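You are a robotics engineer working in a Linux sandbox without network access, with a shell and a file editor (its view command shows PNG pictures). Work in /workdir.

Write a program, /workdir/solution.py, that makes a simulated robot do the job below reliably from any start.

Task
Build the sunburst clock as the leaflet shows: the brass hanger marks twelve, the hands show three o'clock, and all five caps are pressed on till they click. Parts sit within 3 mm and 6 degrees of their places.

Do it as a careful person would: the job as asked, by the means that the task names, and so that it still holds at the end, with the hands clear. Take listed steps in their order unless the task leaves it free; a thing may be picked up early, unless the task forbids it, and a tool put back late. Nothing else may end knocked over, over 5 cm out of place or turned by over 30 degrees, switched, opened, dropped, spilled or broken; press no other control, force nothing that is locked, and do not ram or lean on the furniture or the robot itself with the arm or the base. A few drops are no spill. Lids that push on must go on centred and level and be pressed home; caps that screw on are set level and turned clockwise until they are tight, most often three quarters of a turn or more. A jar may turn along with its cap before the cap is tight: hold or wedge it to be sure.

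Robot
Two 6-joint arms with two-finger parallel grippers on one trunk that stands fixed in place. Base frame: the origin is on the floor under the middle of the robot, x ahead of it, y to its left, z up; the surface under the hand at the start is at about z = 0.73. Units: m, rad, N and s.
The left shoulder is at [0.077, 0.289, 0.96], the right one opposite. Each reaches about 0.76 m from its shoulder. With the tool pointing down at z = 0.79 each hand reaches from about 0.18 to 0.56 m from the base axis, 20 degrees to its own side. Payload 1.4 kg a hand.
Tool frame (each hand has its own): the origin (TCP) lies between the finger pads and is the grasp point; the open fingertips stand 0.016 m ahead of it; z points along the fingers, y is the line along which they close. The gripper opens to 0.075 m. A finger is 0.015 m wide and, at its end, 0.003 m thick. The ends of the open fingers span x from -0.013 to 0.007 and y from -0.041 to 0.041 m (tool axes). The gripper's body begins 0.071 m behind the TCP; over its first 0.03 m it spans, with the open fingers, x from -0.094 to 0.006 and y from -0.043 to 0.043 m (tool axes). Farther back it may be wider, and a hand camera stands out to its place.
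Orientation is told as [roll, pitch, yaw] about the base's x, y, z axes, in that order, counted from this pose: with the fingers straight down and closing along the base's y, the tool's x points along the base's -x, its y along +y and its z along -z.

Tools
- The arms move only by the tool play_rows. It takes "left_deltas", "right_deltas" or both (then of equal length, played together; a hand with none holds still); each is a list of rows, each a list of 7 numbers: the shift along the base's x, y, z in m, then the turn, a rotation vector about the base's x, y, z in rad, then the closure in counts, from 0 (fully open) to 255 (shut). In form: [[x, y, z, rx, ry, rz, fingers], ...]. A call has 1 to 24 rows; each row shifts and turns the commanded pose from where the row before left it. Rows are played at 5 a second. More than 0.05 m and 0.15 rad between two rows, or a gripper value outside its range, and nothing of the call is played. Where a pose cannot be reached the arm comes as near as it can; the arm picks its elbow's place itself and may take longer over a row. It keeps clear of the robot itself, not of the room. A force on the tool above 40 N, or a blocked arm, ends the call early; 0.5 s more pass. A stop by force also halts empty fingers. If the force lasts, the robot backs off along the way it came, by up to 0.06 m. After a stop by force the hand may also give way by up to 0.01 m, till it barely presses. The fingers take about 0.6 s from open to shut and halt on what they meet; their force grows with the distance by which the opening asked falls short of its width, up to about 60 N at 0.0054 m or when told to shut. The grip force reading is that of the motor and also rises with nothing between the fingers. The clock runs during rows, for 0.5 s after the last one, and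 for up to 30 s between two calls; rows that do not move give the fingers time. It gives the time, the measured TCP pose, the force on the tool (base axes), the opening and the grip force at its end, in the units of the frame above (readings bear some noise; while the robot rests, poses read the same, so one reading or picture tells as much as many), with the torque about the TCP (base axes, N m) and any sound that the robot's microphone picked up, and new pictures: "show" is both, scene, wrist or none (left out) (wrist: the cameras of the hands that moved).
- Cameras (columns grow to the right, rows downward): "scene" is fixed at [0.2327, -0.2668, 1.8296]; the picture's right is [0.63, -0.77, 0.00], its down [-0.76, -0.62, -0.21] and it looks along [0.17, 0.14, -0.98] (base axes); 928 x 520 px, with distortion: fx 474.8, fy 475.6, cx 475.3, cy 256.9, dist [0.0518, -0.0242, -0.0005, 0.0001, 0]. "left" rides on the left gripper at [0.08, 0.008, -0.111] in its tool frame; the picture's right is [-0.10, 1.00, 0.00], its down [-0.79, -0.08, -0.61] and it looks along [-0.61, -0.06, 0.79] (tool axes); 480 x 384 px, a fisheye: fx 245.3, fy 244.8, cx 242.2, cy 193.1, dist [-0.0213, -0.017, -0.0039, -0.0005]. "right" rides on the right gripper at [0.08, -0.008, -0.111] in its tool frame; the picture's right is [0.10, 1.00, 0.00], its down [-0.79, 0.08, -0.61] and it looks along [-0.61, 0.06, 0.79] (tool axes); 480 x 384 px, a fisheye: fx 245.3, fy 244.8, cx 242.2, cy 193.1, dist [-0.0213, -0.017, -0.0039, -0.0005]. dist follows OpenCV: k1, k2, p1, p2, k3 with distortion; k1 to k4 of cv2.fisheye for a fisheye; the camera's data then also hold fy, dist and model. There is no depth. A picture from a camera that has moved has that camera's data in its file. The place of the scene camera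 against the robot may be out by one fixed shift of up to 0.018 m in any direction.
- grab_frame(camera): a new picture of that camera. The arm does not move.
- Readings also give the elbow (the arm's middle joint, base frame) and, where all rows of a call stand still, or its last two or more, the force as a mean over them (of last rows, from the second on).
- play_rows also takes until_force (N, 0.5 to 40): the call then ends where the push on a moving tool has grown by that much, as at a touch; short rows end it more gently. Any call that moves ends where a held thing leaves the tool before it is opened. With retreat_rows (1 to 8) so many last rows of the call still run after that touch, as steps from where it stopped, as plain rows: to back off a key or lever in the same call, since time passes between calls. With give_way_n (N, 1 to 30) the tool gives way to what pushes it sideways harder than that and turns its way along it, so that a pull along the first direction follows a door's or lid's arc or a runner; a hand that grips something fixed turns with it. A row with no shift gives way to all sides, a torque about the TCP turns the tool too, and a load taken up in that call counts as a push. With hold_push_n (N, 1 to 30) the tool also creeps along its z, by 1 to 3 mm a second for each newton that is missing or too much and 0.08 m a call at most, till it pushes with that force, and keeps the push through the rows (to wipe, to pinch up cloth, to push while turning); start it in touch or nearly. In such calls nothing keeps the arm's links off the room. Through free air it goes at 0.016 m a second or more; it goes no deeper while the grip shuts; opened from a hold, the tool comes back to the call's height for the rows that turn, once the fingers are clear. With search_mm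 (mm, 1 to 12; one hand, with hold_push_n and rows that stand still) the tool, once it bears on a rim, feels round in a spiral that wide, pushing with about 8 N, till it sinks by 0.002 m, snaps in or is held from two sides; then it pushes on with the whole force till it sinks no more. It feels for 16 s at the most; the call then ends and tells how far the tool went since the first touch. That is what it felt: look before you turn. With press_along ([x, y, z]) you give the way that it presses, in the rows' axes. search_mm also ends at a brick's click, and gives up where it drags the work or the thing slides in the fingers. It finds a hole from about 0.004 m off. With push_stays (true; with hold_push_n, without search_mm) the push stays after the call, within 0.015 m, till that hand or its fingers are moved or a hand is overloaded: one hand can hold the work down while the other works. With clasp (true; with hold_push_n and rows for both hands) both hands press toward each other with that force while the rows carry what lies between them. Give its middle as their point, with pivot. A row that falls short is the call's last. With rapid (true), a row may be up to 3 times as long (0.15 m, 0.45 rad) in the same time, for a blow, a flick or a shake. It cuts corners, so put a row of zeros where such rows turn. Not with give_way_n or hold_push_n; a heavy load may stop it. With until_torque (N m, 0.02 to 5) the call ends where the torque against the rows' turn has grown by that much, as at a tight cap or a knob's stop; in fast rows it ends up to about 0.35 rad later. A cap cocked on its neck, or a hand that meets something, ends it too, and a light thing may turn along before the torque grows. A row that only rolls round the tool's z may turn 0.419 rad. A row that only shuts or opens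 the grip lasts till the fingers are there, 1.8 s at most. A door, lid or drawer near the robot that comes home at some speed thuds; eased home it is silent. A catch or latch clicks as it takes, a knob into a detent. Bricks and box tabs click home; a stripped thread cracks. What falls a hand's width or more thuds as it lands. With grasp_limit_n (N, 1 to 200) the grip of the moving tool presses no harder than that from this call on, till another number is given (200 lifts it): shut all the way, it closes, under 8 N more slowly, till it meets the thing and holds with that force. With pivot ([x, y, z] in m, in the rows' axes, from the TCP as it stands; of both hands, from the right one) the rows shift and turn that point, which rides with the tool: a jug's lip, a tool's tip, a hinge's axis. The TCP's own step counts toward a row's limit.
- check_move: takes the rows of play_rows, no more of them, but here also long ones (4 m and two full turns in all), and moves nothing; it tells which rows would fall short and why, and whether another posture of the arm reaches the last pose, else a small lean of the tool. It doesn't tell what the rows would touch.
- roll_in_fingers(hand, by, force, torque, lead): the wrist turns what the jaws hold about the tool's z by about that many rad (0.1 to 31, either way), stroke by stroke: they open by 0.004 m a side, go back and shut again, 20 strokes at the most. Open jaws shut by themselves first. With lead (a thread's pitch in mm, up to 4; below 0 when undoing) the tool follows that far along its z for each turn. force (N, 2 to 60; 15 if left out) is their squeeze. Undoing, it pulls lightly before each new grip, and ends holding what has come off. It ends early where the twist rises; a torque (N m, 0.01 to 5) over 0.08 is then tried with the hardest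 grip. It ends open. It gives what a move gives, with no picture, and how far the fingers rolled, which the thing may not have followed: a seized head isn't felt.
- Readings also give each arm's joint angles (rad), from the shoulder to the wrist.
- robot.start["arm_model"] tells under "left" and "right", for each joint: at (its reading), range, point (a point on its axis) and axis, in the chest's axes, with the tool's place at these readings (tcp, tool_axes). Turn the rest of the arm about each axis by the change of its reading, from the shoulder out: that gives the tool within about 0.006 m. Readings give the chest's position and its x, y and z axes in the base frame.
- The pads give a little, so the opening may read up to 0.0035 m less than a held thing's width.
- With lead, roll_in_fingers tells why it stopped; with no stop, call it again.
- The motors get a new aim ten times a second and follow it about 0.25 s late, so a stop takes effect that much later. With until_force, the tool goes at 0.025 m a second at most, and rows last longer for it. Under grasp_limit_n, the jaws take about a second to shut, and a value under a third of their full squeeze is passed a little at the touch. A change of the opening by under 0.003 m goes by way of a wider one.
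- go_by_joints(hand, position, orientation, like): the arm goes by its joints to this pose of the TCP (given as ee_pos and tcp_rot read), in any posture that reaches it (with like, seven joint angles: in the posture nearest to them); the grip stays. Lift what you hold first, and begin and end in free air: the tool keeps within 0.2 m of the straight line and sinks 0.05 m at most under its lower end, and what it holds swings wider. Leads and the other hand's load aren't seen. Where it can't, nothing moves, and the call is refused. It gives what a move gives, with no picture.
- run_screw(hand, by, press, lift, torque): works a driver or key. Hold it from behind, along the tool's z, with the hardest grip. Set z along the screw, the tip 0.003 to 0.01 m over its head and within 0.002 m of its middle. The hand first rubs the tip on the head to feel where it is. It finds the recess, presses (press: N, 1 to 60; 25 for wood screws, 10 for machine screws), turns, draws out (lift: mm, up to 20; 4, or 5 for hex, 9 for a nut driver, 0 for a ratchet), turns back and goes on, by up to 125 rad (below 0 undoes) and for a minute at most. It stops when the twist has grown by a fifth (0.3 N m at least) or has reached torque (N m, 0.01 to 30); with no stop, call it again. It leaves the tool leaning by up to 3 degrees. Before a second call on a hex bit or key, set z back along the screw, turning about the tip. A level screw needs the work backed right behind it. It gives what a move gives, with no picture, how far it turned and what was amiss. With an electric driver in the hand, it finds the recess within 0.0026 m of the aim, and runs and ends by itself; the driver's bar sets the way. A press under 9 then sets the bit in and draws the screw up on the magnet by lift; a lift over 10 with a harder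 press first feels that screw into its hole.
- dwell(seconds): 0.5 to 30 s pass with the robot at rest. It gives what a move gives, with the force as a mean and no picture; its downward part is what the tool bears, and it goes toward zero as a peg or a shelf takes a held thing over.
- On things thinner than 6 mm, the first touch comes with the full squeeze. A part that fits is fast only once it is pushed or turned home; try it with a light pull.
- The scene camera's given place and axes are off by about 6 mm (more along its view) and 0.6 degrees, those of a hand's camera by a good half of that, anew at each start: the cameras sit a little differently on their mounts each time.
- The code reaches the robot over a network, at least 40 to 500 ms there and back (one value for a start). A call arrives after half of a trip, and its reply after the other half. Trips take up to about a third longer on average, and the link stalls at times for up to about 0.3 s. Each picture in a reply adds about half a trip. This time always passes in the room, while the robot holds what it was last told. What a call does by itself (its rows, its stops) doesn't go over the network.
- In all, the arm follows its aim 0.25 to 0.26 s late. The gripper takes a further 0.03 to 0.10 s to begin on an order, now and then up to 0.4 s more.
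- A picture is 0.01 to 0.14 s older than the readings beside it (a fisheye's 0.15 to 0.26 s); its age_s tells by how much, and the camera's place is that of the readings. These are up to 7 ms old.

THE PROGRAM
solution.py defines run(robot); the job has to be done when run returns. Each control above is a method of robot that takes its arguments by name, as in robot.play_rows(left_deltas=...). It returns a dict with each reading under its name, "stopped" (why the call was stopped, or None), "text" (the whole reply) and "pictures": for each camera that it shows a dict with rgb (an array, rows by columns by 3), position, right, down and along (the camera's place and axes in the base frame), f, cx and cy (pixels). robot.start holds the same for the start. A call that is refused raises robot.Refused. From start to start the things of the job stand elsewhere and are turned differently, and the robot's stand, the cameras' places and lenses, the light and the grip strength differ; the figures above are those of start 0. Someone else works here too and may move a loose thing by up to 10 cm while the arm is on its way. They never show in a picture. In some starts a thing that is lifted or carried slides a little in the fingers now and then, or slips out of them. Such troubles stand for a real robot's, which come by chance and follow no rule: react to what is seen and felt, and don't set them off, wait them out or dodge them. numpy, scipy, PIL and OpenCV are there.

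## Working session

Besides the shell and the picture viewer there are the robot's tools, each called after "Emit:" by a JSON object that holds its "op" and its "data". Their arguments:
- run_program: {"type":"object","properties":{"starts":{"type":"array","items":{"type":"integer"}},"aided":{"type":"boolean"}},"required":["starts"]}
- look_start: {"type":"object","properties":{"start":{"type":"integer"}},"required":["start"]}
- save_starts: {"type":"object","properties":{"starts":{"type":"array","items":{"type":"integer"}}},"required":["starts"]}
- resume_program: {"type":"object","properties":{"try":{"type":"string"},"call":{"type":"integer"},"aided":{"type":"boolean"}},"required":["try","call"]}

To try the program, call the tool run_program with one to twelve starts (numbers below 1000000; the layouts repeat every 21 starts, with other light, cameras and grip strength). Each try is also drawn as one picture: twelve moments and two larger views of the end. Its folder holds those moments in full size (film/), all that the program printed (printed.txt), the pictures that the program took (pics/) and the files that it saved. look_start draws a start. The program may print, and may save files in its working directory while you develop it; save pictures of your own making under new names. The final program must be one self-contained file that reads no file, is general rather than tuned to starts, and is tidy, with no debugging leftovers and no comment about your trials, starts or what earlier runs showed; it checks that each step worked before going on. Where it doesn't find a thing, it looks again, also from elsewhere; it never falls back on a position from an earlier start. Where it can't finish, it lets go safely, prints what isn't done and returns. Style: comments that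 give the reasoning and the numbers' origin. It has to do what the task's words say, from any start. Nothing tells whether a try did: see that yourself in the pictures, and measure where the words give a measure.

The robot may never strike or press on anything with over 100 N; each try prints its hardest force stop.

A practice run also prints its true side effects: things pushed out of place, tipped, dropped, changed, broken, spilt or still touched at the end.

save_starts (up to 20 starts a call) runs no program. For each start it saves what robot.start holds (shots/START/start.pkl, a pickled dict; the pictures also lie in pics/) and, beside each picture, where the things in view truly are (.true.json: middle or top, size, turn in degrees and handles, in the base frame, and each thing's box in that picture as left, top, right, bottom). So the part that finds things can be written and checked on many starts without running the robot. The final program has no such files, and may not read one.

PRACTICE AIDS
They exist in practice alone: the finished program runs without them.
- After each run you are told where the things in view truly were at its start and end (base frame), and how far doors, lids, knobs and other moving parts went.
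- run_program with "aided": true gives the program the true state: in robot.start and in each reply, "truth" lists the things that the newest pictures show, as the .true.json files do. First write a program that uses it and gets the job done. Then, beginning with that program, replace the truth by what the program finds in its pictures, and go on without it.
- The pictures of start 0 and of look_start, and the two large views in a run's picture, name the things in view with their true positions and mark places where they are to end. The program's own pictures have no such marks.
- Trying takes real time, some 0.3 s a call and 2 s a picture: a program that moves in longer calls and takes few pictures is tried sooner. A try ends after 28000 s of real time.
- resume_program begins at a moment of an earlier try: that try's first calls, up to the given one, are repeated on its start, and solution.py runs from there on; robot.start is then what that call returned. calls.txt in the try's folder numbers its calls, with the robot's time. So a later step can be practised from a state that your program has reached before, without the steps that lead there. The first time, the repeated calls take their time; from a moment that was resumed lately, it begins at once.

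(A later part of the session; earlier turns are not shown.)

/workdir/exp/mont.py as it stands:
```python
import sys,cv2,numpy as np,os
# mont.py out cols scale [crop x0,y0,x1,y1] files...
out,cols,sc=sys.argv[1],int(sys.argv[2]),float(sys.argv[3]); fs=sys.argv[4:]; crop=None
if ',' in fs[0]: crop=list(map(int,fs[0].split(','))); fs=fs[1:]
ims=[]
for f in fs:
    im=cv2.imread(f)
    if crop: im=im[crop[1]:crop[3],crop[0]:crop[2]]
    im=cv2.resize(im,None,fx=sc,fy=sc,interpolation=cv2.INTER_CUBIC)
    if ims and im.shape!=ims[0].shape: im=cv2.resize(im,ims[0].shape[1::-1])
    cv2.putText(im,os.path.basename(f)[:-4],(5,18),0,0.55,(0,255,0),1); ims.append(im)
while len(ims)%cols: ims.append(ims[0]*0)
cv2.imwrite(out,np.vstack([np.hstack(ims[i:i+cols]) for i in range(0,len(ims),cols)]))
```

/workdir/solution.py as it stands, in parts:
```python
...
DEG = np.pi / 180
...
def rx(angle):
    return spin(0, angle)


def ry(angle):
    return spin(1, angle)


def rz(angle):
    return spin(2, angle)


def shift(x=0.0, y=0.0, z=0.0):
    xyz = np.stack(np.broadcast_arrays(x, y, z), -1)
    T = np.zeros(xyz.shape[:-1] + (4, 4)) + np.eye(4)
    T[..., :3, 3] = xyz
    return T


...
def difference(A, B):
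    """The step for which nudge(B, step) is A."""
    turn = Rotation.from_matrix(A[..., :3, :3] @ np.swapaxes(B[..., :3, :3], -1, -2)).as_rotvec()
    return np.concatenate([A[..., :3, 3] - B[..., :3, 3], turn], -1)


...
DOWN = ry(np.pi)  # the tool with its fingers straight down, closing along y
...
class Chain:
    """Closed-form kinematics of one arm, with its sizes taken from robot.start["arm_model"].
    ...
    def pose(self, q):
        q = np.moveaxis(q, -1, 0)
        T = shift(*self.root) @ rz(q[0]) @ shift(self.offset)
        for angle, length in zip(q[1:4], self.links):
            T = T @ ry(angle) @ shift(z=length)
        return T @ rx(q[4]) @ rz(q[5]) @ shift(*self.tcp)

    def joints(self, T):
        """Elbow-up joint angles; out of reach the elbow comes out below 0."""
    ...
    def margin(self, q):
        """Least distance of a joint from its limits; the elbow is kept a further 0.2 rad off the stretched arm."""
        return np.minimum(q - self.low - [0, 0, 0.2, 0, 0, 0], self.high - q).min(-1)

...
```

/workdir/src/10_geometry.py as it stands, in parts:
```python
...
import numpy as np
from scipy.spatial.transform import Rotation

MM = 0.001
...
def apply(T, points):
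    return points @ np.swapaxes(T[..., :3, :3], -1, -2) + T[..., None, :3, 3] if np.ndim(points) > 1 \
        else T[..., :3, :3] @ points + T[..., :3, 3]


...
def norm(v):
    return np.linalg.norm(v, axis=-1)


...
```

```bash
cd /workdir; rm -f exp/cal1.pkl exp/cal2.pkl exp/cal3l.pkl
cat > src/30_shapes.py <<'E'


# ---------------------------------------------------------------- shapes

def unit(v):
    return v / np.maximum(norm(v), 1e-12)[..., None]


def circle(radius, count):
    angle = np.arange(count) * 2 * np.pi / count
    return radius * np.stack([np.cos(angle), np.sin(angle)], -1)


def at_height(outline, z):
    return np.c_[outline, np.full(len(outline), z)]


class Shape:
    """Points along the edges that a camera sees of a thing, and the convex solids that it fills.

    An edge row holds the point, the edge's direction, the normals of its two faces, and its kind:
    1 for a ridge, -1 for a groove, 0 where the surface is smooth and only shows as an outline.
    """

    def __init__(self, edges, solids):
        self.edges, self.solids = edges, solids
        self.planes = [np.unique(ConvexHull(solid).equations.round(7), axis=0) for solid in solids]

    def __add__(self, other):
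        return Shape(np.vstack([self.edges, other.edges]), self.solids + other.solids)

    def moved(self, T):
        turned = (self.edges[:, 3:12].reshape(-1, 3) @ T[:3, :3].T).reshape(-1, 9)
        edges = np.c_[apply(T, self.edges[:, :3]), turned, self.edges[:, 12]]
        return Shape(edges, [apply(T, solid) for solid in self.solids])

    def hides(self, eye, points):
        """Which points lie behind a solid as seen from the eye; the last 1 mm of each ray is left out."""
        hidden = np.zeros(len(points), bool)
        rays = points - eye
        end = 1 - MM / norm(rays)
        for planes in self.planes:
            rate = rays @ planes[:, :3].T + 1e-12
            crossing = -(planes[:, :3] @ eye + planes[:, 3]) / rate
            enter = np.where(rate < 0, crossing, 0).max(1)
            hidden |= enter < np.minimum(np.where(rate > 0, crossing, 1).min(1), end)
        return hidden


def loft(rings, spacing, solid=True):
    """The surface through rings of points (each anticlockwise, the lowest first), closed at both ends."""
    rings = np.array(rings, float)
    middles = np.broadcast_to(rings.mean(1, keepdims=True), rings.shape)
    grid = np.concatenate([middles[:1], rings, middles[-1:]])
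    after = np.roll(grid, -1, 1)
    normal = unit(np.cross(after[1:] - grid[:-1], grid[1:] - after[:-1]))
    start = np.concatenate([rings, rings[:-1]]).reshape(-1, 3)
    end = np.concatenate([after[1:-1], rings[1:]]).reshape(-1, 3)
    right = np.concatenate([normal[:-1], normal[1:-1]]).reshape(-1, 3)
    left = np.concatenate([normal[1:], np.roll(normal[1:-1], 1, 1)]).reshape(-1, 3)
    along = unit(end - start)
    kind = np.sign((np.cross(left, right) * along).sum(1)) * ((left * right).sum(1) < 0.6)
    count = np.maximum(1, np.round(norm(end - start) / spacing)).astype(int)
    edge = np.repeat(np.arange(len(count)), count)
    part = np.concatenate([(np.arange(n) + 0.5) / n for n in count])[:, None]
    points = start[edge] + part * (end - start)[edge]
    return Shape(np.c_[points, along[edge], left[edge], right[edge], kind[edge]], [rings.reshape(-1, 3)] * solid)


def prism(outline, bottom, top, spacing=3 * MM):
    return loft([at_height(outline, bottom), at_height(outline, top)], spacing)


def lathe(profile, count, spacing=2 * MM, solid=True):
    """A turned part; the profile lists radius and height in mm."""
    return loft([at_height(circle(r * MM / np.cos(np.pi / count), count), z * MM) for r, z in profile], spacing, solid)


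def bore(radius, top):
    """The upper edge of a hole (mm)."""
    edges = lathe([(radius + 1, top), (radius, top), (radius, top - 5)], 12, solid=False).edges
    return Shape(edges[(edges[:, 12] == 1) & (edges[:, 2] > (top - 0.1) * MM)
                       & (norm(edges[:, :2]) < (radius + 0.5) * MM)], [])
E
sed -i 's/^from scipy.spatial.transform import Rotation/from scipy.optimize import minimize\nfrom scipy.spatial import ConvexHull\nfrom scipy.spatial.transform import Rotation/' src/10_geometry.py
cat > exp/build.sh <<'E'
#!/bin/bash
# build.sh [extra files]: concatenates src and the extras into solution.py
cd /workdir; cat src/[0-9]*.py "$@" > solution.py; python3 -c "import ast;ast.parse(open('solution.py').read())"
E
chmod +x exp/build.sh; exp/build.sh; python3 - <<'E'
from solution import *
np.set_printoptions(precision=3,suppress=True,linewidth=170)
s=prism(np.array([(0,0),(1,0),(1,1),(0,1)]),0,1,2); print(s.edges)
s=lathe([(10,0),(10,2),(8,2),(8,1)],4,1); print(s.edges[:16:4])
print(bore(3,14).edges[:2]*1e3)
E
```

```text
[[ 0.5  0.   0.   1.   0.   0.   0.  -1.   0.   0.  -0.  -1.   1. ]
 [ 1.   0.5  0.   0.   1.   0.   1.   0.  -0.   0.   0.  -1.   1. ]
 [ 0.5  1.   0.  -1.   0.   0.   0.   1.  -0.   0.   0.  -1.   1. ]
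 [ 0.   0.5  0.   0.  -1.   0.  -1.   0.   0.  -0.   0.  -1.   1. ]
 [ 0.5  0.   1.   1.   0.   0.   0.  -0.   1.   0.  -1.   0.   1. ]
 [ 1.   0.5  1.   0.   1.   0.   0.   0.   1.   1.   0.  -0.   1. ]
 [ 0.5  1.   1.  -1.   0.   0.   0.   0.   1.   0.   1.  -0.   1. ]
 [ 0.   0.5  1.   0.  -1.   0.  -0.   0.   1.  -1.   0.   0.   1. ]
 [ 0.   0.   0.5  0.   0.   1.  -1.   0.   0.   0.  -1.   0.   1. ]
 [ 1.   0.   0.5  0.   0.   1.   0.  -1.   0.   1.   0.  -0.   1. ]
 [ 1.   1.   0.5  0.   0.   1.   1.   0.  -0.   0.   1.  -0.   1. ]
 [ 0.   1.   0.5  0.   0.   1.   0.   1.  -0.  -1.   0.   0.   1. ]]
[[ 0.007  0.007  0.    -0.707  0.707  0.     0.707  0.707  0.     0.     0.    -1.     1.   ]
 [ 0.007  0.007  0.002 -0.707  0.707  0.     0.     0.     1.     0.707  0.707  0.     1.   ]
 [ 0.006  0.006  0.002 -0.707  0.707  0.    -0.707 -0.707  0.     0.     0.     1.     1.   ]
 [ 0.006  0.006  0.001 -0.707  0.707  0.     0.     0.     1.    -0.707 -0.707  0.    -1.   ]]
[[   2.898    0.776   14.    -258.819  965.926    0.    -965.926 -258.819    0.       0.       0.    1000.    1000.   ]
 [   2.121    2.121   14.    -707.107  707.107    0.    -707.107 -707.107    0.       0.       0.    1000.    1000.   ]]
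```

```bash
cd /workdir; df -h /workdir | tail -1; head -5 runs/006_start4/calls.txt | cut -c1-300; cat > exp/rec.py <<'E'


# ---- development only: records every call and reply so that a run can be replayed offline
class Recorder:
    def __init__(self, robot):
        import pickle
        self._robot, self._file, self._dump = robot, open('log.pkl', 'wb'), pickle.dump
        self.Refused, self.start = robot.Refused, robot.start
        self.truth = robot.start.get('truth'); self.calls = 0; self.clock = 0
        self._save('start', {}, robot.start)

    def _save(self, name, kw, reply):
        if isinstance(reply, dict):
            reply = dict(reply)
            reply['pictures'] = {k: dict(p, rgb=int(p['rgb'].sum())) for k, p in (reply.get('pictures') or {}).items()}
        self._dump((name, kw, reply), self._file); self._file.flush()

    def __getattr__(self, name):
        def call(**kw):
            self.calls += 1
            try:
                reply = getattr(self._robot, name)(**kw)
            except self.Refused as e:
                self._save(name, kw, str(e)); raise
            self._save(name, kw, reply)
            self.truth = reply.get('truth') or self.truth; self.clock = reply.get('clock', self.clock)
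            return reply
        return call


_run = run


def run(robot):
    import time
    cv2.setNumThreads(1)
    try:
        _run(Recorder(robot))
    finally:
        print('cpu %.0f' % time.process_time())
E
cat > exp/rp.py <<'E'
import pickle,glob,cv2,numpy as np,os
def load(folder,pictures=True):
    L=[]; f=open(folder+'/log.pkl','rb')
    while True:
        try: L.append(pickle.load(f))
        except EOFError: break
    if pictures:
        files=sorted(glob.glob(folder+'/pics/*.png')); by={}
        for n in files:
            im=cv2.imread(n)[:,:,::-1].copy(); by[int(im.sum())]=(im,n)
        for _,_,r in L:
            if isinstance(r,dict):
                for p in r['pictures'].values(): p['rgb'],p['file']=by.get(p['rgb'],(None,None))
    return L
class End(BaseException): pass
class Replay:
    class Refused(Exception): pass
    def __init__(s,folder):
        s.L=load(folder); s.start=s.L[0][2]; s.calls=0; s.truth=s.start.get('truth'); s.clock=0
    def __getattr__(s,name):
        def call(**kw):
            s.calls+=1
            if s.calls>=len(s.L): raise End('log ends')
            n,k,r=s.L[s.calls]
            if n!=name or ('show' in k)!=('show' in kw): raise End(f'call {s.calls}: {name} {list(kw)} but log has {n} {list(k)}')
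            if isinstance(r,str): raise s.Refused(r)
            s.truth=r.get('truth') or s.truth; s.clock=r.get('clock',s.clock)
            return r
        return call
E
cat > exp/e4.py <<'E'

def readpose(d,side):
    r=d[side+'_tcp_rot']; return shift(*d[side+'_ee_pos'])@rz(r[2])@ry(r[1])@rx(r[0])@DOWN
class A:
    def __init__(s,robot,side):
        s.r=robot;s.side=side;s.k=Chain(robot.start,side);s.cmd=readpose(robot.start,side);s.grip=0
    def play(s,poses,**kw):
        rows=[]
        for T in poses: rows.append(difference(T,s.cmd).tolist()+[s.grip]); s.cmd=T
        while rows:
            d=s.r.play_rows(**{s.side+'_deltas':rows[:24]},**(kw if len(rows)<=24 else {})); rows=rows[24:]
            if d['stopped']: print(d['stopped'])
        return d
    def to(s,T,hold=2,**kw):
        q=s.k.joints(T); assert s.k.margin(q)>0,q
        q0=s.k.joints(s.cmd)
        for n in range(1,200):
            P=s.k.pose(q0+np.linspace(0,1,n+1)[:,None]*(q-q0)); D=difference(P[1:],P[:-1])
            if norm(D[:,:3]).max()<.048 and norm(D[:,3:]).max()<.148: break
        return s.play(list(P[1:])+[P[-1]]*hold,**kw)
    def polar(s,az,r,z,lean,roll,side=0):
        m=1 if s.side=='right' else -1
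        return shift(*s.k.root[:2])@rz(m*az*DEG)@shift(r,0,.73+z)@ry(-lean*DEG)@rx(m*side*DEG)@rz(m*roll*DEG)@DOWN
RIGHT=[(22,.36,.19,12,0),(25,.40,.17,12,60),(42,.44,.17,15,80),(40,.27,.17,0,25),(5,.24,.17,-5,0),(-30,.24,.17,-5,0),(-62,.26,.17,0,-25),
  (-62,.45,.17,15,-70),(-42,.49,.16,22,-60),(-20,.50,.15,25,-50),(-12,.50,.15,25,50),(8,.50,.15,25,60),(25,.44,.13,10,-50,15)]
LEFT=[(40,.38,.19,15,0),(50,.42,.17,15,45),(52,.46,.15,20,-30,-12),(30,.50,.15,25,-50),(18,.50,.15,25,55),(-5,.47,.17,20,55),(-5,.27,.17,0,0),(30,.24,.17,-5,0)]
def run(robot):
    R=A(robot,'right');L=A(robot,'left')
    L.to(L.polar(-35,.28,.22,0,0),hold=0)
    for p in RIGHT: R.to(R.polar(*p),show='wrist')
    R.to(R.polar(-40,.28,.22,0,0),hold=0)
    for p in LEFT: L.to(L.polar(*p),show='wrist')
E
exp/build.sh exp/e4.py exp/rec.py; python3 - <<'E'
from solution import *
import pickle
np.set_printoptions(precision=2,suppress=True,linewidth=170)
for s in (0,):
  st=pickle.load(open(f'shots/{s}/start.pkl','rb'))
  class F: start=st
  for side,P in(('right',RIGHT),('left',LEFT)):
    a=A(F,side)
    for p in P:
        T=a.polar(*p); q=a.k.joints(T); print(side,p,T[:3,3],'cam',apply(T,np.array([.08,0,-.111])),'front',apply(T,np.array([-.095,0,-.05])),q,a.k.margin(q).round(2))
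print(np.array([np.r_[pickle.load(open(f'shots/{s}/start.pkl','rb'))['left_ee_pos'],pickle.load(open(f'shots/{s}/start.pkl','rb'))['right_ee_pos']] for s in range(21)]).T)
E
```

```text
/dev/vda        252G  1.9G   80G   3% /
1 2.7 s play_rows
2 5.0 s play_rows
3 8.1 s play_rows
4 10.6 s play_rows
5 15.2 s play_rows
right (22, 0.36, 0.19, 12, 0) [ 0.39 -0.17  0.92] cam [ 0.3  -0.2   1.01] front [ 0.47 -0.13  0.99] [0.38 0.33 1.42 1.18 0.   0.  ] 0.6
right (25, 0.4, 0.17, 12, 60) [ 0.42 -0.13  0.9 ] cam [ 0.4  -0.22  1.  ] front [ 0.42 -0.04  0.96] [ 0.53  0.42  1.39  1.12  0.02 -0.95] 0.66
right (42, 0.44, 0.17, 15, 80) [ 0.39 -0.01  0.9 ] cam [ 0.41 -0.09  1.  ] front [0.33 0.07 0.95] [ 0.84  0.48  1.33  1.07  0.03 -1.29] 0.7
right (40, 0.27, 0.17, 0, 25) [ 0.27 -0.13  0.9 ] cam [ 0.23 -0.2   1.01] front [ 0.31 -0.04  0.95] [ 0.76  0.19  1.69  1.25 -0.   -0.38] 0.52
right (5, 0.24, 0.17, -5, 0) [ 0.3  -0.28  0.9 ] cam [ 0.23 -0.29  1.02] front [ 0.4  -0.27  0.94] [ 0.09  0.18  1.73  1.32 -0.    0.  ] 0.46
right (-30, 0.24, 0.17, -5, 0) [ 0.27 -0.42  0.9 ] cam [ 0.21 -0.38  1.02] front [ 0.35 -0.47  0.94] [-0.52  0.18  1.73  1.32 -0.    0.  ] 0.46
right (-62, 0.26, 0.17, 0, -25) [ 0.18 -0.53  0.9 ] cam [ 0.18 -0.45  1.01] front [ 0.19 -0.62  0.95] [-1.14  0.16  1.74  1.25  0.    0.37] 0.53
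right (-62, 0.45, 0.17, 15, -70) [ 0.27 -0.7   0.9 ] cam [ 0.31 -0.61  1.  ] front [ 0.2  -0.76  0.96] [-1.18  0.55  1.22  1.11 -0.03  1.13] 0.66
right (-42, 0.49, 0.16, 22, -60) [ 0.42 -0.63  0.89] cam [ 0.41 -0.52  0.98] front [ 0.39 -0.71  0.95] [-0.82  0.63  1.15  0.98 -0.03  0.97] 0.8
right (-20, 0.5, 0.15, 25, -50) [ 0.53 -0.47  0.88] cam [ 0.46 -0.38  0.96] front [ 0.54 -0.55  0.95] [-0.42  0.65  1.16  0.9  -0.03  0.81] 0.88
right (-12, 0.5, 0.15, 25, 50) [ 0.55 -0.4   0.88] cam [ 0.44 -0.44  0.96] front [ 0.6  -0.34  0.95] [-0.14  0.65  1.16  0.9   0.03 -0.81] 0.88
right (8, 0.5, 0.15, 25, 60) [ 0.56 -0.23  0.88] cam [ 0.48 -0.31  0.96] front [ 0.57 -0.15  0.95] [ 0.22  0.63  1.2   0.87  0.04 -0.97] 0.9
right (25, 0.44, 0.13, 10, -50, 15) [ 0.46 -0.11  0.86] cam [ 0.38 -0.12  0.97] front [ 0.54 -0.17  0.9 ] [ 0.27  0.73  1.12  1.17 -0.29  0.7 ] 0.61
left (40, 0.38, 0.19, 15, 0) [0.35 0.06 0.92] cam [0.27 0.12 1.01] front [0.41 0.01 0.99] [-0.7   0.36  1.39  1.13 -0.   -0.  ] 0.64
left (50, 0.42, 0.17, 15, 45) [ 0.33 -0.02  0.9 ] cam [0.32 0.08 0.99] front [ 0.31 -0.1   0.97] [-0.95  0.48  1.3   1.1  -0.02  0.71] 0.68
left (52, 0.46, 0.15, 20, -30, -12) [ 0.34 -0.06  0.88] cam [ 0.23 -0.02  0.95] front [ 0.41 -0.09  0.96] [-0.94  0.6   1.21  1.   -0.22 -0.55] 0.78
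left (30, 0.5, 0.15, 25, -50) [0.49 0.05 0.88] cam [0.38 0.04 0.96] front [0.56 0.1  0.95] [-0.45  0.65  1.16  0.9   0.03 -0.81] 0.88
left (18, 0.5, 0.15, 25, 55) [0.54 0.15 0.88] cam [0.47 0.24 0.96] front [0.54 0.06 0.95] [-0.39  0.64  1.18  0.89 -0.03  0.89] 0.89
left (-5, 0.47, 0.17, 20, 55) [0.53 0.34 0.9 ] cam [0.44 0.4  0.99] front [0.57 0.27 0.97] [ 0.01  0.58  1.17  1.04 -0.03  0.88] 0.74
left (-5, 0.27, 0.17, 0, 0) [0.33 0.32 0.9 ] cam [0.25 0.32 1.01] front [0.42 0.33 0.95] [ 0.09  0.21  1.68  1.26 -0.   -0.  ] 0.52
left (30, 0.24, 0.17, -5, 0) [0.27 0.18 0.9 ] cam [0.21 0.22 1.02] front [0.35 0.13 0.94] [-0.52  0.18  1.73  1.32  0.   -0.  ] 0.46
[[ 0.31  0.31  0.33  0.27  0.3   0.3   0.31  0.35  0.32  0.35  0.31  0.28  0.3   0.27  0.35  0.3   0.32  0.27  0.27  0.31  0.29]
 [ 0.12  0.12  0.21  0.06  0.14  0.15  0.11  0.18  0.09  0.18  0.11  0.44  0.13  0.46  0.17  0.13  0.1   0.05  0.07  0.12  0.42]
 [ 0.96  0.96  0.99  0.96  1.03  1.02  0.96  0.96  0.96  0.96  0.96  0.96  0.99  0.99  0.96  0.96  0.96  0.96  1.02  0.96  0.96]
 [ 0.34  0.24  0.27  0.34  0.27  0.27  0.34  0.27  0.24  0.26  0.26  0.34  0.27  0.3   0.26  0.25  0.26  0.34  0.22  0.25  0.33]
 [-0.2  -0.48 -0.45 -0.21 -0.45 -0.46 -0.2  -0.46 -0.5  -0.47 -0.47 -0.21 -0.46 -0.14 -0.46 -0.48 -0.46 -0.19 -0.51 -0.47 -0.21]
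 [ 0.96  0.99  0.96  0.99  0.98  0.96  0.96  1.    0.96  0.96  0.96  0.96  1.02  0.96  1.01  1.02  1.02  0.96  0.96  0.96  0.96]]
```

Emit:
{"op": "run_program", "data": {"starts": [2,4,5,7,10,12,16,18,19], "aided": true}}

```text
start 2: the program ran to its end; ended at 56 s after 23 calls; force stops 0; side effects: none; picture: runs/007_start2/film.png
truly, at the start (base frame, m): padauk clock wedge middle [0.708, 0.157, 0.737], turned 130.0 degrees; maple clock wedge middle [0.3, -0.59, 0.741], turned -18.0 degrees; walnut clock wedge middle [0.628, 0.002, 0.746], turned -147.0 degrees; padauk clock wedge middle [0.489, -0.381, 0.746], turned -29.0 degrees; maple clock wedge middle [0.51, 0.231, 0.743], turned 136.0 degrees; walnut clock wedge middle [0.377, -0.368, 0.746], turned 0.0 degrees; padauk clock wedge middle [0.34, -0.007, 0.746], turned 97.0 degrees; maple clock wedge middle [0.667, -0.447, 0.737], turned -109.0 degrees; walnut clock wedge middle [0.384, 0.196, 0.746], turned 85.0 degrees; padauk clock wedge middle [0.318, -0.451, 0.745], turned -147.0 degrees; maple clock wedge middle [0.498, -0.017, 0.746], turned -9.0 degrees; walnut clock wedge middle [0.482, -0.595, 0.745], turned -171.0 degrees; clock rosette middle [0.656, -0.247, 0.735], turned -166.0 degrees; short hour hand middle [0.565, -0.418, 0.75], turned -90.0 degrees; long minute hand middle [0.597, -0.518, 0.75], turned -90.0 degrees; brass clock cap middle [0.423, 0.128, 0.745], turned 64.0 degrees
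truly, at the end (base frame, m): padauk clock wedge middle [0.708, 0.157, 0.737], turned 130.0 degrees; maple clock wedge middle [0.3, -0.59, 0.741], turned -18.0 degrees; walnut clock wedge middle [0.628, 0.002, 0.746], turned -147.0 degrees; padauk clock wedge middle [0.489, -0.381, 0.746], turned -29.0 degrees; maple clock wedge middle [0.51, 0.231, 0.743], turned 136.0 degrees; walnut clock wedge middle [0.377, -0.368, 0.746], turned 0.0 degrees; padauk clock wedge middle [0.34, -0.007, 0.746], turned 97.0 degrees; maple clock wedge middle [0.667, -0.447, 0.737], turned -109.0 degrees; walnut clock wedge middle [0.384, 0.196, 0.746], turned 85.0 degrees; padauk clock wedge middle [0.318, -0.451, 0.745], turned -147.0 degrees; maple clock wedge middle [0.498, -0.017, 0.746], turned -9.0 degrees; walnut clock wedge middle [0.482, -0.595, 0.745], turned -171.0 degrees; clock rosette middle [0.656, -0.247, 0.735], turned -166.0 degrees; short hour hand middle [0.565, -0.418, 0.75], turned -90.0 degrees; long minute hand middle [0.597, -0.518, 0.75], turned -90.0 degrees; brass clock cap middle [0.423, 0.128, 0.745], turned 64.0 degrees
cpu 1

start 4: the program ran to its end; ended at 66 s after 23 calls; force stops 0; side effects: none; picture: runs/007_start4/film.png
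truly, at the start (base frame, m): padauk clock wedge middle [0.648, 0.117, 0.742], turned 146.0 degrees; maple clock wedge middle [0.409, -0.458, 0.746], turned -125.0 degrees; walnut clock wedge middle [0.667, -0.033, 0.737], turned 89.0 degrees; padauk clock wedge middle [0.676, -0.478, 0.737], turned -49.0 degrees; maple clock wedge middle [0.464, -0.014, 0.746], turned -15.0 degrees; walnut clock wedge middle [0.273, -0.527, 0.737], turned 59.0 degrees; padauk clock wedge middle [0.317, 0.068, 0.746], turned 17.0 degrees; maple clock wedge middle [0.267, -0.358, 0.737], turned -79.0 degrees; walnut clock wedge middle [0.297, 0.208, 0.74], turned -64.0 degrees; padauk clock wedge middle [0.415, -0.627, 0.742], turned 69.0 degrees; maple clock wedge middle [0.483, 0.072, 0.746], turned 0.0 degrees; walnut clock wedge middle [0.483, -0.368, 0.746], turned 180.0 degrees; clock rosette middle [0.65, -0.145, 0.735], turned -172.0 degrees; short hour hand middle [0.565, -0.418, 0.75], turned -90.0 degrees; long minute hand middle [0.597, -0.518, 0.75], turned -90.0 degrees; brass clock cap middle [0.379, 0.223, 0.736], turned 131.0 degrees
truly, at the end (base frame, m): padauk clock wedge middle [0.648, 0.117, 0.742], turned 146.0 degrees; maple clock wedge middle [0.409, -0.458, 0.746], turned -125.0 degrees; walnut clock wedge middle [0.667, -0.033, 0.737], turned 89.0 degrees; padauk clock wedge middle [0.676, -0.478, 0.737], turned -49.0 degrees; maple clock wedge middle [0.464, -0.014, 0.746], turned -15.0 degrees; walnut clock wedge middle [0.273, -0.527, 0.737], turned 59.0 degrees; padauk clock wedge middle [0.317, 0.068, 0.746], turned 17.0 degrees; maple clock wedge middle [0.267, -0.358, 0.737], turned -79.0 degrees; walnut clock wedge middle [0.297, 0.208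, 0.74], turned -64.0 degrees; padauk clock wedge middle [0.415, -0.627, 0.742], turned 69.0 degrees; maple clock wedge middle [0.483, 0.072, 0.746], turned 0.0 degrees; walnut clock wedge middle [0.483, -0.368, 0.746], turned 180.0 degrees; clock rosette middle [0.65, -0.145, 0.735], turned -172.0 degrees; short hour hand middle [0.565, -0.418, 0.75], turned -90.0 degrees; long minute hand middle [0.597, -0.518, 0.75], turned -90.0 degrees; brass clock cap middle [0.379, 0.223, 0.736], turned 131.0 degrees
cpu 1

start 5: the program ran to its end; ended at 68 s after 23 calls; force stops 0; side effects: none; picture: runs/007_start5/film.png
truly, at the start (base frame, m): padauk clock wedge middle [0.277, 0.124, 0.737], turned 61.0 degrees; maple clock wedge middle [0.354, -0.522, 0.746], turned 53.0 degrees; walnut clock wedge middle [0.368, 0.304, 0.737], turned -124.0 degrees; padauk clock wedge middle [0.49, -0.623, 0.742], turned 87.0 degrees; maple clock wedge middle [0.687, 0.113, 0.737], turned -177.0 degrees; walnut clock wedge middle [0.335, -0.407, 0.746], turned -10.0 degrees; padauk clock wedge middle [0.465, -0.004, 0.746], turned 180.0 degrees; maple clock wedge middle [0.683, -0.564, 0.737], turned 83.0 degrees; walnut clock wedge middle [0.51, 0.219, 0.745], turned 102.0 degrees; padauk clock wedge middle [0.381, -0.629, 0.737], turned 7.0 degrees; maple clock wedge middle [0.414, 0.089, 0.746], turned -24.0 degrees; walnut clock wedge middle [0.475, -0.409, 0.746], turned 98.0 degrees; clock rosette middle [0.297, -0.274, 0.735], turned 7.0 degrees; short hour hand middle [0.565, -0.418, 0.75], turned -90.0 degrees; long minute hand middle [0.597, -0.518, 0.75], turned -90.0 degrees; brass clock cap middle [0.543, 0.054, 0.745], turned -31.0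 degrees
truly, at the end (base frame, m): padauk clock wedge middle [0.277, 0.124, 0.737], turned 61.0 degrees; maple clock wedge middle [0.354, -0.522, 0.746], turned 53.0 degrees; walnut clock wedge middle [0.368, 0.304, 0.737], turned -124.0 degrees; padauk clock wedge middle [0.49, -0.623, 0.742], turned 87.0 degrees; maple clock wedge middle [0.687, 0.113, 0.737], turned -177.0 degrees; walnut clock wedge middle [0.335, -0.407, 0.746], turned -10.0 degrees; padauk clock wedge middle [0.465, -0.004, 0.746], turned 180.0 degrees; maple clock wedge middle [0.683, -0.564, 0.737], turned 83.0 degrees; walnut clock wedge middle [0.51, 0.219, 0.745], turned 102.0 degrees; padauk clock wedge middle [0.381, -0.629, 0.737], turned 7.0 degrees; maple clock wedge middle [0.414, 0.089, 0.746], turned -24.0 degrees; walnut clock wedge middle [0.475, -0.409, 0.746], turned 98.0 degrees; clock rosette middle [0.297, -0.274, 0.735], turned 7.0 degrees; short hour hand middle [0.565, -0.418, 0.75], turned -90.0 degrees; long minute hand middle [0.597, -0.518, 0.75], turned -90.0 degrees; brass clock cap middle [0.543, 0.054, 0.745], turned -31.0 degrees
cpu 1

start 7: the program ran to its end; ended at 57 s after 23 calls; force stops 0; side effects: none; picture: runs/007_start7/film.png
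truly, at the start (base frame, m): padauk clock wedge middle [0.48, 0.277, 0.737], turned -105.0 degrees; maple clock wedge middle [0.377, -0.536, 0.746], turned 0.0 degrees; walnut clock wedge middle [0.329, -0.02, 0.747], turned -151.0 degrees; padauk clock wedge middle [0.483, -0.452, 0.746], turned 0.0 degrees; maple clock wedge middle [0.661, 0.089, 0.74], turned -123.0 degrees; walnut clock wedge middle [0.307, -0.454, 0.743], turned -176.0 degrees; padauk clock wedge middle [0.377, 0.072, 0.746], turned 180.0 degrees; maple clock wedge middle [0.393, -0.636, 0.737], turned 100.0 degrees; walnut clock wedge middle [0.439, 0.152, 0.746], turned -23.0 degrees; padauk clock wedge middle [0.51, -0.625, 0.74], turned 36.0 degrees; maple clock wedge middle [0.49, 0.016, 0.746], turned 23.0 degrees; walnut clock wedge middle [0.442, -0.362, 0.746], turned -102.0 degrees; clock rosette middle [0.632, -0.397, 0.742], turned -45.0 degrees; short hour hand middle [0.565, -0.418, 0.75], turned -90.0 degrees; long minute hand middle [0.597, -0.518, 0.75], turned -90.0 degrees; brass clock cap middle [0.574, 0.236, 0.736], turned 85.0 degrees
truly, at the end (base frame, m): padauk clock wedge middle [0.48, 0.277, 0.737], turned -105.0 degrees; maple clock wedge middle [0.377, -0.536, 0.746], turned 0.0 degrees; walnut clock wedge middle [0.329, -0.02, 0.747], turned -151.0 degrees; padauk clock wedge middle [0.483, -0.452, 0.746], turned 0.0 degrees; maple clock wedge middle [0.661, 0.089, 0.74], turned -123.0 degrees; walnut clock wedge middle [0.307, -0.454, 0.743], turned -176.0 degrees; padauk clock wedge middle [0.377, 0.072, 0.746], turned 180.0 degrees; maple clock wedge middle [0.393, -0.636, 0.737], turned 100.0 degrees; walnut clock wedge middle [0.439, 0.152, 0.746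], turned -23.0 degrees; padauk clock wedge middle [0.51, -0.625, 0.74], turned 36.0 degrees; maple clock wedge middle [0.49, 0.016, 0.746], turned 23.0 degrees; walnut clock wedge middle [0.442, -0.362, 0.746], turned -102.0 degrees; clock rosette middle [0.632, -0.397, 0.742], turned -45.0 degrees; short hour hand middle [0.565, -0.418, 0.75], turned -90.0 degrees; long minute hand middle [0.597, -0.518, 0.75], turned -90.0 degrees; brass clock cap middle [0.574, 0.236, 0.736], turned 85.0 degrees
cpu 1

start 10: the program ran to its end; ended at 61 s after 23 calls; force stops 0; side effects: none; picture: runs/007_start10/film.png
truly, at the start (base frame, m): padauk clock wedge middle [0.679, 0.027, 0.737], turned -58.0 degrees; maple clock wedge middle [0.379, -0.747, 0.737], turned -18.0 degrees; walnut clock wedge middle [0.328, -0.105, 0.746], turned 103.0 degrees; padauk clock wedge middle [0.483, -0.552, 0.746], turned 0.0 degrees; maple clock wedge middle [0.483, 0.056, 0.746], turned 180.0 degrees; walnut clock wedge middle [0.281, -0.37, 0.737], turned 84.0 degrees; padauk clock wedge middle [0.316, -0.017, 0.744], turned 178.0 degrees; maple clock wedge middle [0.349, -0.646, 0.746], turned -160.0 degrees; walnut clock wedge middle [0.408, 0.19, 0.737], turned 167.0 degrees; padauk clock wedge middle [0.377, -0.552, 0.746], turned 180.0 degrees; maple clock wedge middle [0.51, -0.054, 0.746], turned 164.0 degrees; walnut clock wedge middle [0.483, -0.468, 0.746], turned 180.0 degrees; clock rosette middle [0.594, -0.139, 0.744], turned -4.0 degrees; short hour hand middle [0.565, -0.518, 0.75], turned -90.0 degrees; long minute hand middle [0.597, -0.618, 0.75], turned -90.0 degrees; brass clock cap middle [0.659, -0.094, 0.736], turned 159.0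 degrees
truly, at the end (base frame, m): padauk clock wedge middle [0.679, 0.027, 0.737], turned -58.0 degrees; maple clock wedge middle [0.379, -0.747, 0.737], turned -18.0 degrees; walnut clock wedge middle [0.328, -0.105, 0.746], turned 103.0 degrees; padauk clock wedge middle [0.483, -0.552, 0.746], turned 0.0 degrees; maple clock wedge middle [0.483, 0.056, 0.746], turned 180.0 degrees; walnut clock wedge middle [0.281, -0.37, 0.737], turned 84.0 degrees; padauk clock wedge middle [0.316, -0.017, 0.744], turned 178.0 degrees; maple clock wedge middle [0.349, -0.646, 0.746], turned -160.0 degrees; walnut clock wedge middle [0.408, 0.19, 0.737], turned 167.0 degrees; padauk clock wedge middle [0.377, -0.552, 0.746], turned 180.0 degrees; maple clock wedge middle [0.51, -0.054, 0.746], turned 164.0 degrees; walnut clock wedge middle [0.483, -0.468, 0.746], turned 180.0 degrees; clock rosette middle [0.594, -0.139, 0.744], turned -4.0 degrees; short hour hand middle [0.565, -0.518, 0.75], turned -90.0 degrees; long minute hand middle [0.597, -0.618, 0.75], turned -90.0 degrees; brass clock cap middle [0.659, -0.094, 0.736], turned 159.0 degrees
cpu 1

start 12: the program ran to its end; ended at 66 s after 23 calls; force stops 0; side effects: none; picture: runs/007_start12/film.png
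truly, at the start (base frame, m): padauk clock wedge middle [0.48, 0.248, 0.737], turned -12.0 degrees; maple clock wedge middle [0.36, -0.621, 0.746], turned -39.0 degrees; walnut clock wedge middle [0.455, -0.061, 0.746], turned 151.0 degrees; padauk clock wedge middle [0.655, -0.572, 0.737], turned -94.0 degrees; maple clock wedge middle [0.678, 0.047, 0.737], turned -85.0 degrees; walnut clock wedge middle [0.377, -0.418, 0.746], turned 0.0 degrees; padauk clock wedge middle [0.285, -0.034, 0.737], turned 74.0 degrees; maple clock wedge middle [0.478, -0.66, 0.743], turned -117.0 degrees; walnut clock wedge middle [0.335, 0.142, 0.746], turned -114.0 degrees; padauk clock wedge middle [0.377, -0.502, 0.746], turned 180.0 degrees; maple clock wedge middle [0.485, 0.076, 0.746], turned -3.0 degrees; walnut clock wedge middle [0.646, -0.456, 0.74], turned 95.0 degrees; clock rosette middle [0.67, -0.084, 0.735], turned 95.0 degrees; short hour hand middle [0.565, -0.468, 0.75], turned -90.0 degrees; long minute hand middle [0.597, -0.568, 0.75], turned -90.0 degrees; brass clock cap middle [0.62, -0.021, 0.745], turned -16.0 degrees
truly, at the end (base frame, m): padauk clock wedge middle [0.48, 0.248, 0.737], turned -12.0 degrees; maple clock wedge middle [0.36, -0.621, 0.746], turned -39.0 degrees; walnut clock wedge middle [0.455, -0.061, 0.746], turned 151.0 degrees; padauk clock wedge middle [0.655, -0.572, 0.737], turned -94.0 degrees; maple clock wedge middle [0.678, 0.047, 0.737], turned -85.0 degrees; walnut clock wedge middle [0.377, -0.418, 0.746], turned 0.0 degrees; padauk clock wedge middle [0.285, -0.034, 0.737], turned 74.0 degrees; maple clock wedge middle [0.478, -0.66, 0.743], turned -117.0 degrees; walnut clock wedge middle [0.335, 0.142, 0.746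], turned -114.0 degrees; padauk clock wedge middle [0.377, -0.502, 0.746], turned 180.0 degrees; maple clock wedge middle [0.485, 0.076, 0.746], turned -3.0 degrees; walnut clock wedge middle [0.646, -0.456, 0.74], turned 95.0 degrees; clock rosette middle [0.67, -0.084, 0.735], turned 95.0 degrees; short hour hand middle [0.565, -0.468, 0.75], turned -90.0 degrees; long minute hand middle [0.597, -0.568, 0.75], turned -90.0 degrees; brass clock cap middle [0.62, -0.021, 0.745], turned -16.0 degrees
cpu 1

start 16: the program ran to its end; ended at 57 s after 23 calls; force stops 0; side effects: none; picture: runs/007_start16/film.png
truly, at the start (base frame, m): padauk clock wedge middle [0.474, 0.007, 0.746], turned 75.0 degrees; maple clock wedge middle [0.687, -0.6, 0.737], turned 119.0 degrees; walnut clock wedge middle [0.377, -0.012, 0.746], turned 0.0 degrees; padauk clock wedge middle [0.391, -0.379, 0.746], turned 89.0 degrees; maple clock wedge middle [0.501, 0.147, 0.746], turned 23.0 degrees; walnut clock wedge middle [0.507, -0.55, 0.746], turned 46.0 degrees; padauk clock wedge middle [0.321, 0.196, 0.746], turned -25.0 degrees; maple clock wedge middle [0.652, -0.424, 0.742], turned -1.0 degrees; walnut clock wedge middle [0.444, 0.237, 0.737], turned 170.0 degrees; padauk clock wedge middle [0.324, -0.646, 0.737], turned 32.0 degrees; maple clock wedge middle [0.688, 0.068, 0.737], turned -173.0 degrees; walnut clock wedge middle [0.481, -0.372, 0.746], turned -18.0 degrees; clock rosette middle [0.307, -0.436, 0.74], turned -98.0 degrees; short hour hand middle [0.565, -0.418, 0.75], turned -90.0 degrees; long minute hand middle [0.597, -0.518, 0.75], turned -90.0 degrees; brass clock cap middle [0.651, 0.007, 0.736], turned -96.0 degrees
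truly, at the end (base frame, m): padauk clock wedge middle [0.474, 0.007, 0.746], turned 75.0 degrees; maple clock wedge middle [0.687, -0.6, 0.737], turned 119.0 degrees; walnut clock wedge middle [0.377, -0.012, 0.746], turned 0.0 degrees; padauk clock wedge middle [0.391, -0.379, 0.746], turned 89.0 degrees; maple clock wedge middle [0.501, 0.147, 0.746], turned 23.0 degrees; walnut clock wedge middle [0.507, -0.55, 0.746], turned 46.0 degrees; padauk clock wedge middle [0.321, 0.196, 0.746], turned -25.0 degrees; maple clock wedge middle [0.652, -0.424, 0.742], turned -1.0 degrees; walnut clock wedge middle [0.444, 0.237, 0.737], turned 170.0 degrees; padauk clock wedge middle [0.324, -0.646, 0.737], turned 32.0 degrees; maple clock wedge middle [0.688, 0.068, 0.737], turned -173.0 degrees; walnut clock wedge middle [0.481, -0.372, 0.746], turned -18.0 degrees; clock rosette middle [0.307, -0.436, 0.74], turned -98.0 degrees; short hour hand middle [0.565, -0.418, 0.75], turned -90.0 degrees; long minute hand middle [0.597, -0.518, 0.75], turned -90.0 degrees; brass clock cap middle [0.651, 0.007, 0.736], turned -96.0 degrees
cpu 1

start 18: the program ran to its end; ended at 57 s after 23 calls; force stops 0; side effects: none; picture: runs/007_start18/film.png
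truly, at the start (base frame, m): padauk clock wedge middle [0.362, 0.164, 0.737], turned 34.0 degrees; maple clock wedge middle [0.229, -0.444, 0.737], turned 89.0 degrees; walnut clock wedge middle [0.628, -0.059, 0.737], turned -96.0 degrees; padauk clock wedge middle [0.437, -0.604, 0.746], turned 67.0 degrees; maple clock wedge middle [0.521, -0.058, 0.746], turned -161.0 degrees; walnut clock wedge middle [0.327, -0.468, 0.746], turned 0.0 degrees; padauk clock wedge middle [0.598, 0.046, 0.743], turned 9.0 degrees; maple clock wedge middle [0.458, -0.731, 0.737], turned -159.0 degrees; walnut clock wedge middle [0.299, 0.001, 0.746], turned 85.0 degrees; padauk clock wedge middle [0.22, -0.571, 0.737], turned -93.0 degrees; maple clock wedge middle [0.405, -0.061, 0.746], turned 80.0 degrees; walnut clock wedge middle [0.44, -0.459, 0.746], turned -81.0 degrees; clock rosette middle [0.595, -0.364, 0.74], turned 169.0 degrees; short hour hand middle [0.515, -0.518, 0.75], turned -90.0 degrees; long minute hand middle [0.547, -0.618, 0.75], turned -90.0 degrees; brass clock cap middle [0.619, -0.25, 0.736], turned -103.0 degrees
truly, at the end (base frame, m): padauk clock wedge middle [0.362, 0.164, 0.737], turned 34.0 degrees; maple clock wedge middle [0.229, -0.444, 0.737], turned 89.0 degrees; walnut clock wedge middle [0.628, -0.059, 0.737], turned -96.0 degrees; padauk clock wedge middle [0.437, -0.604, 0.746], turned 67.0 degrees; maple clock wedge middle [0.521, -0.058, 0.746], turned -161.0 degrees; walnut clock wedge middle [0.327, -0.468, 0.746], turned 0.0 degrees; padauk clock wedge middle [0.598, 0.046, 0.743], turned 9.0 degrees; maple clock wedge middle [0.458, -0.731, 0.737], turned -159.0 degrees; walnut clock wedge middle [0.299, 0.001, 0.746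], turned 85.0 degrees; padauk clock wedge middle [0.22, -0.571, 0.737], turned -93.0 degrees; maple clock wedge middle [0.405, -0.061, 0.746], turned 80.0 degrees; walnut clock wedge middle [0.44, -0.459, 0.746], turned -81.0 degrees; clock rosette middle [0.595, -0.364, 0.74], turned 169.0 degrees; short hour hand middle [0.515, -0.518, 0.75], turned -90.0 degrees; long minute hand middle [0.547, -0.618, 0.75], turned -90.0 degrees; brass clock cap middle [0.619, -0.25, 0.736], turned -103.0 degrees
cpu 1

start 19: the program ran to its end; ended at 59 s after 23 calls; force stops 0; side effects: none; picture: runs/007_start19/film.png
truly, at the start (base frame, m): padauk clock wedge middle [0.483, -0.012, 0.746], turned 180.0 degrees; maple clock wedge middle [0.464, -0.603, 0.742], turned 8.0 degrees; walnut clock wedge middle [0.381, 0.159, 0.746], turned -17.0 degrees; padauk clock wedge middle [0.433, -0.379, 0.746], turned -178.0 degrees; maple clock wedge middle [0.265, 0.072, 0.737], turned -69.0 degrees; walnut clock wedge middle [0.64, -0.245, 0.741], turned 89.0 degrees; padauk clock wedge middle [0.377, 0.072, 0.746], turned 180.0 degrees; maple clock wedge middle [0.355, -0.621, 0.737], turned -38.0 degrees; walnut clock wedge middle [0.502, 0.26, 0.737], turned -65.0 degrees; padauk clock wedge middle [0.306, -0.406, 0.743], turned -121.0 degrees; maple clock wedge middle [0.547, 0.077, 0.746], turned 138.0 degrees; walnut clock wedge middle [0.282, -0.274, 0.74], turned 32.0 degrees; clock rosette middle [0.743, -0.439, 0.735], turned 63.0 degrees; short hour hand middle [0.565, -0.418, 0.75], turned -90.0 degrees; long minute hand middle [0.597, -0.518, 0.75], turned -90.0 degrees; brass clock cap middle [0.499, 0.151, 0.745], turned -49.0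 degrees
truly, at the end (base frame, m): padauk clock wedge middle [0.483, -0.012, 0.746], turned 180.0 degrees; maple clock wedge middle [0.464, -0.603, 0.742], turned 8.0 degrees; walnut clock wedge middle [0.381, 0.159, 0.746], turned -17.0 degrees; padauk clock wedge middle [0.433, -0.379, 0.746], turned -178.0 degrees; maple clock wedge middle [0.265, 0.072, 0.737], turned -69.0 degrees; walnut clock wedge middle [0.64, -0.245, 0.741], turned 89.0 degrees; padauk clock wedge middle [0.377, 0.072, 0.746], turned 180.0 degrees; maple clock wedge middle [0.355, -0.621, 0.737], turned -38.0 degrees; walnut clock wedge middle [0.502, 0.26, 0.737], turned -65.0 degrees; padauk clock wedge middle [0.306, -0.406, 0.743], turned -121.0 degrees; maple clock wedge middle [0.547, 0.077, 0.746], turned 138.0 degrees; walnut clock wedge middle [0.282, -0.274, 0.74], turned 32.0 degrees; clock rosette middle [0.743, -0.439, 0.735], turned 63.0 degrees; short hour hand middle [0.565, -0.418, 0.75], turned -90.0 degrees; long minute hand middle [0.597, -0.518, 0.75], turned -90.0 degrees; brass clock cap middle [0.499, 0.151, 0.745], turned -49.0 degrees
cpu 1
```

```bash
cd /workdir; python3 exp/mont.py view/m.png 5 0.8 runs/007_start16/pics/0{01..20}_*.png; python3 exp/mont.py view/m2.png 3 1.2 runs/007_start{2,4,5,7,10,12,16,18,19}/pics/012_right.png
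```

```text
[ WARN:0@0.007] global loadsave.cpp:275 findDecoder imread_('runs/007_start16/pics/001_*.png'): can't open/read file: check file path/integrity
Traceback (most recent call last):
  File "/workdir/exp/mont.py", line 9, in <module>
    im=cv2.resize(im,None,fx=sc,fy=sc,interpolation=cv2.INTER_CUBIC)
cv2.error: OpenCV(4.12.0) /io/opencv/modules/imgproc/src/resize.cpp:4208: error: (-215:Assertion failed) !ssize.empty() in function 'resize'

[ WARN:0@0.007] global loadsave.cpp:275 findDecoder imread_('runs/007_start2/pics/012_right.png'): can't open/read file: check file path/integrity
Traceback (most recent call last):
  File "/workdir/exp/mont.py", line 9, in <module>
    im=cv2.resize(im,None,fx=sc,fy=sc,interpolation=cv2.INTER_CUBIC)
cv2.error: OpenCV(4.12.0) /io/opencv/modules/imgproc/src/resize.cpp:4208: error: (-215:Assertion failed) !ssize.empty() in function 'resize'
```

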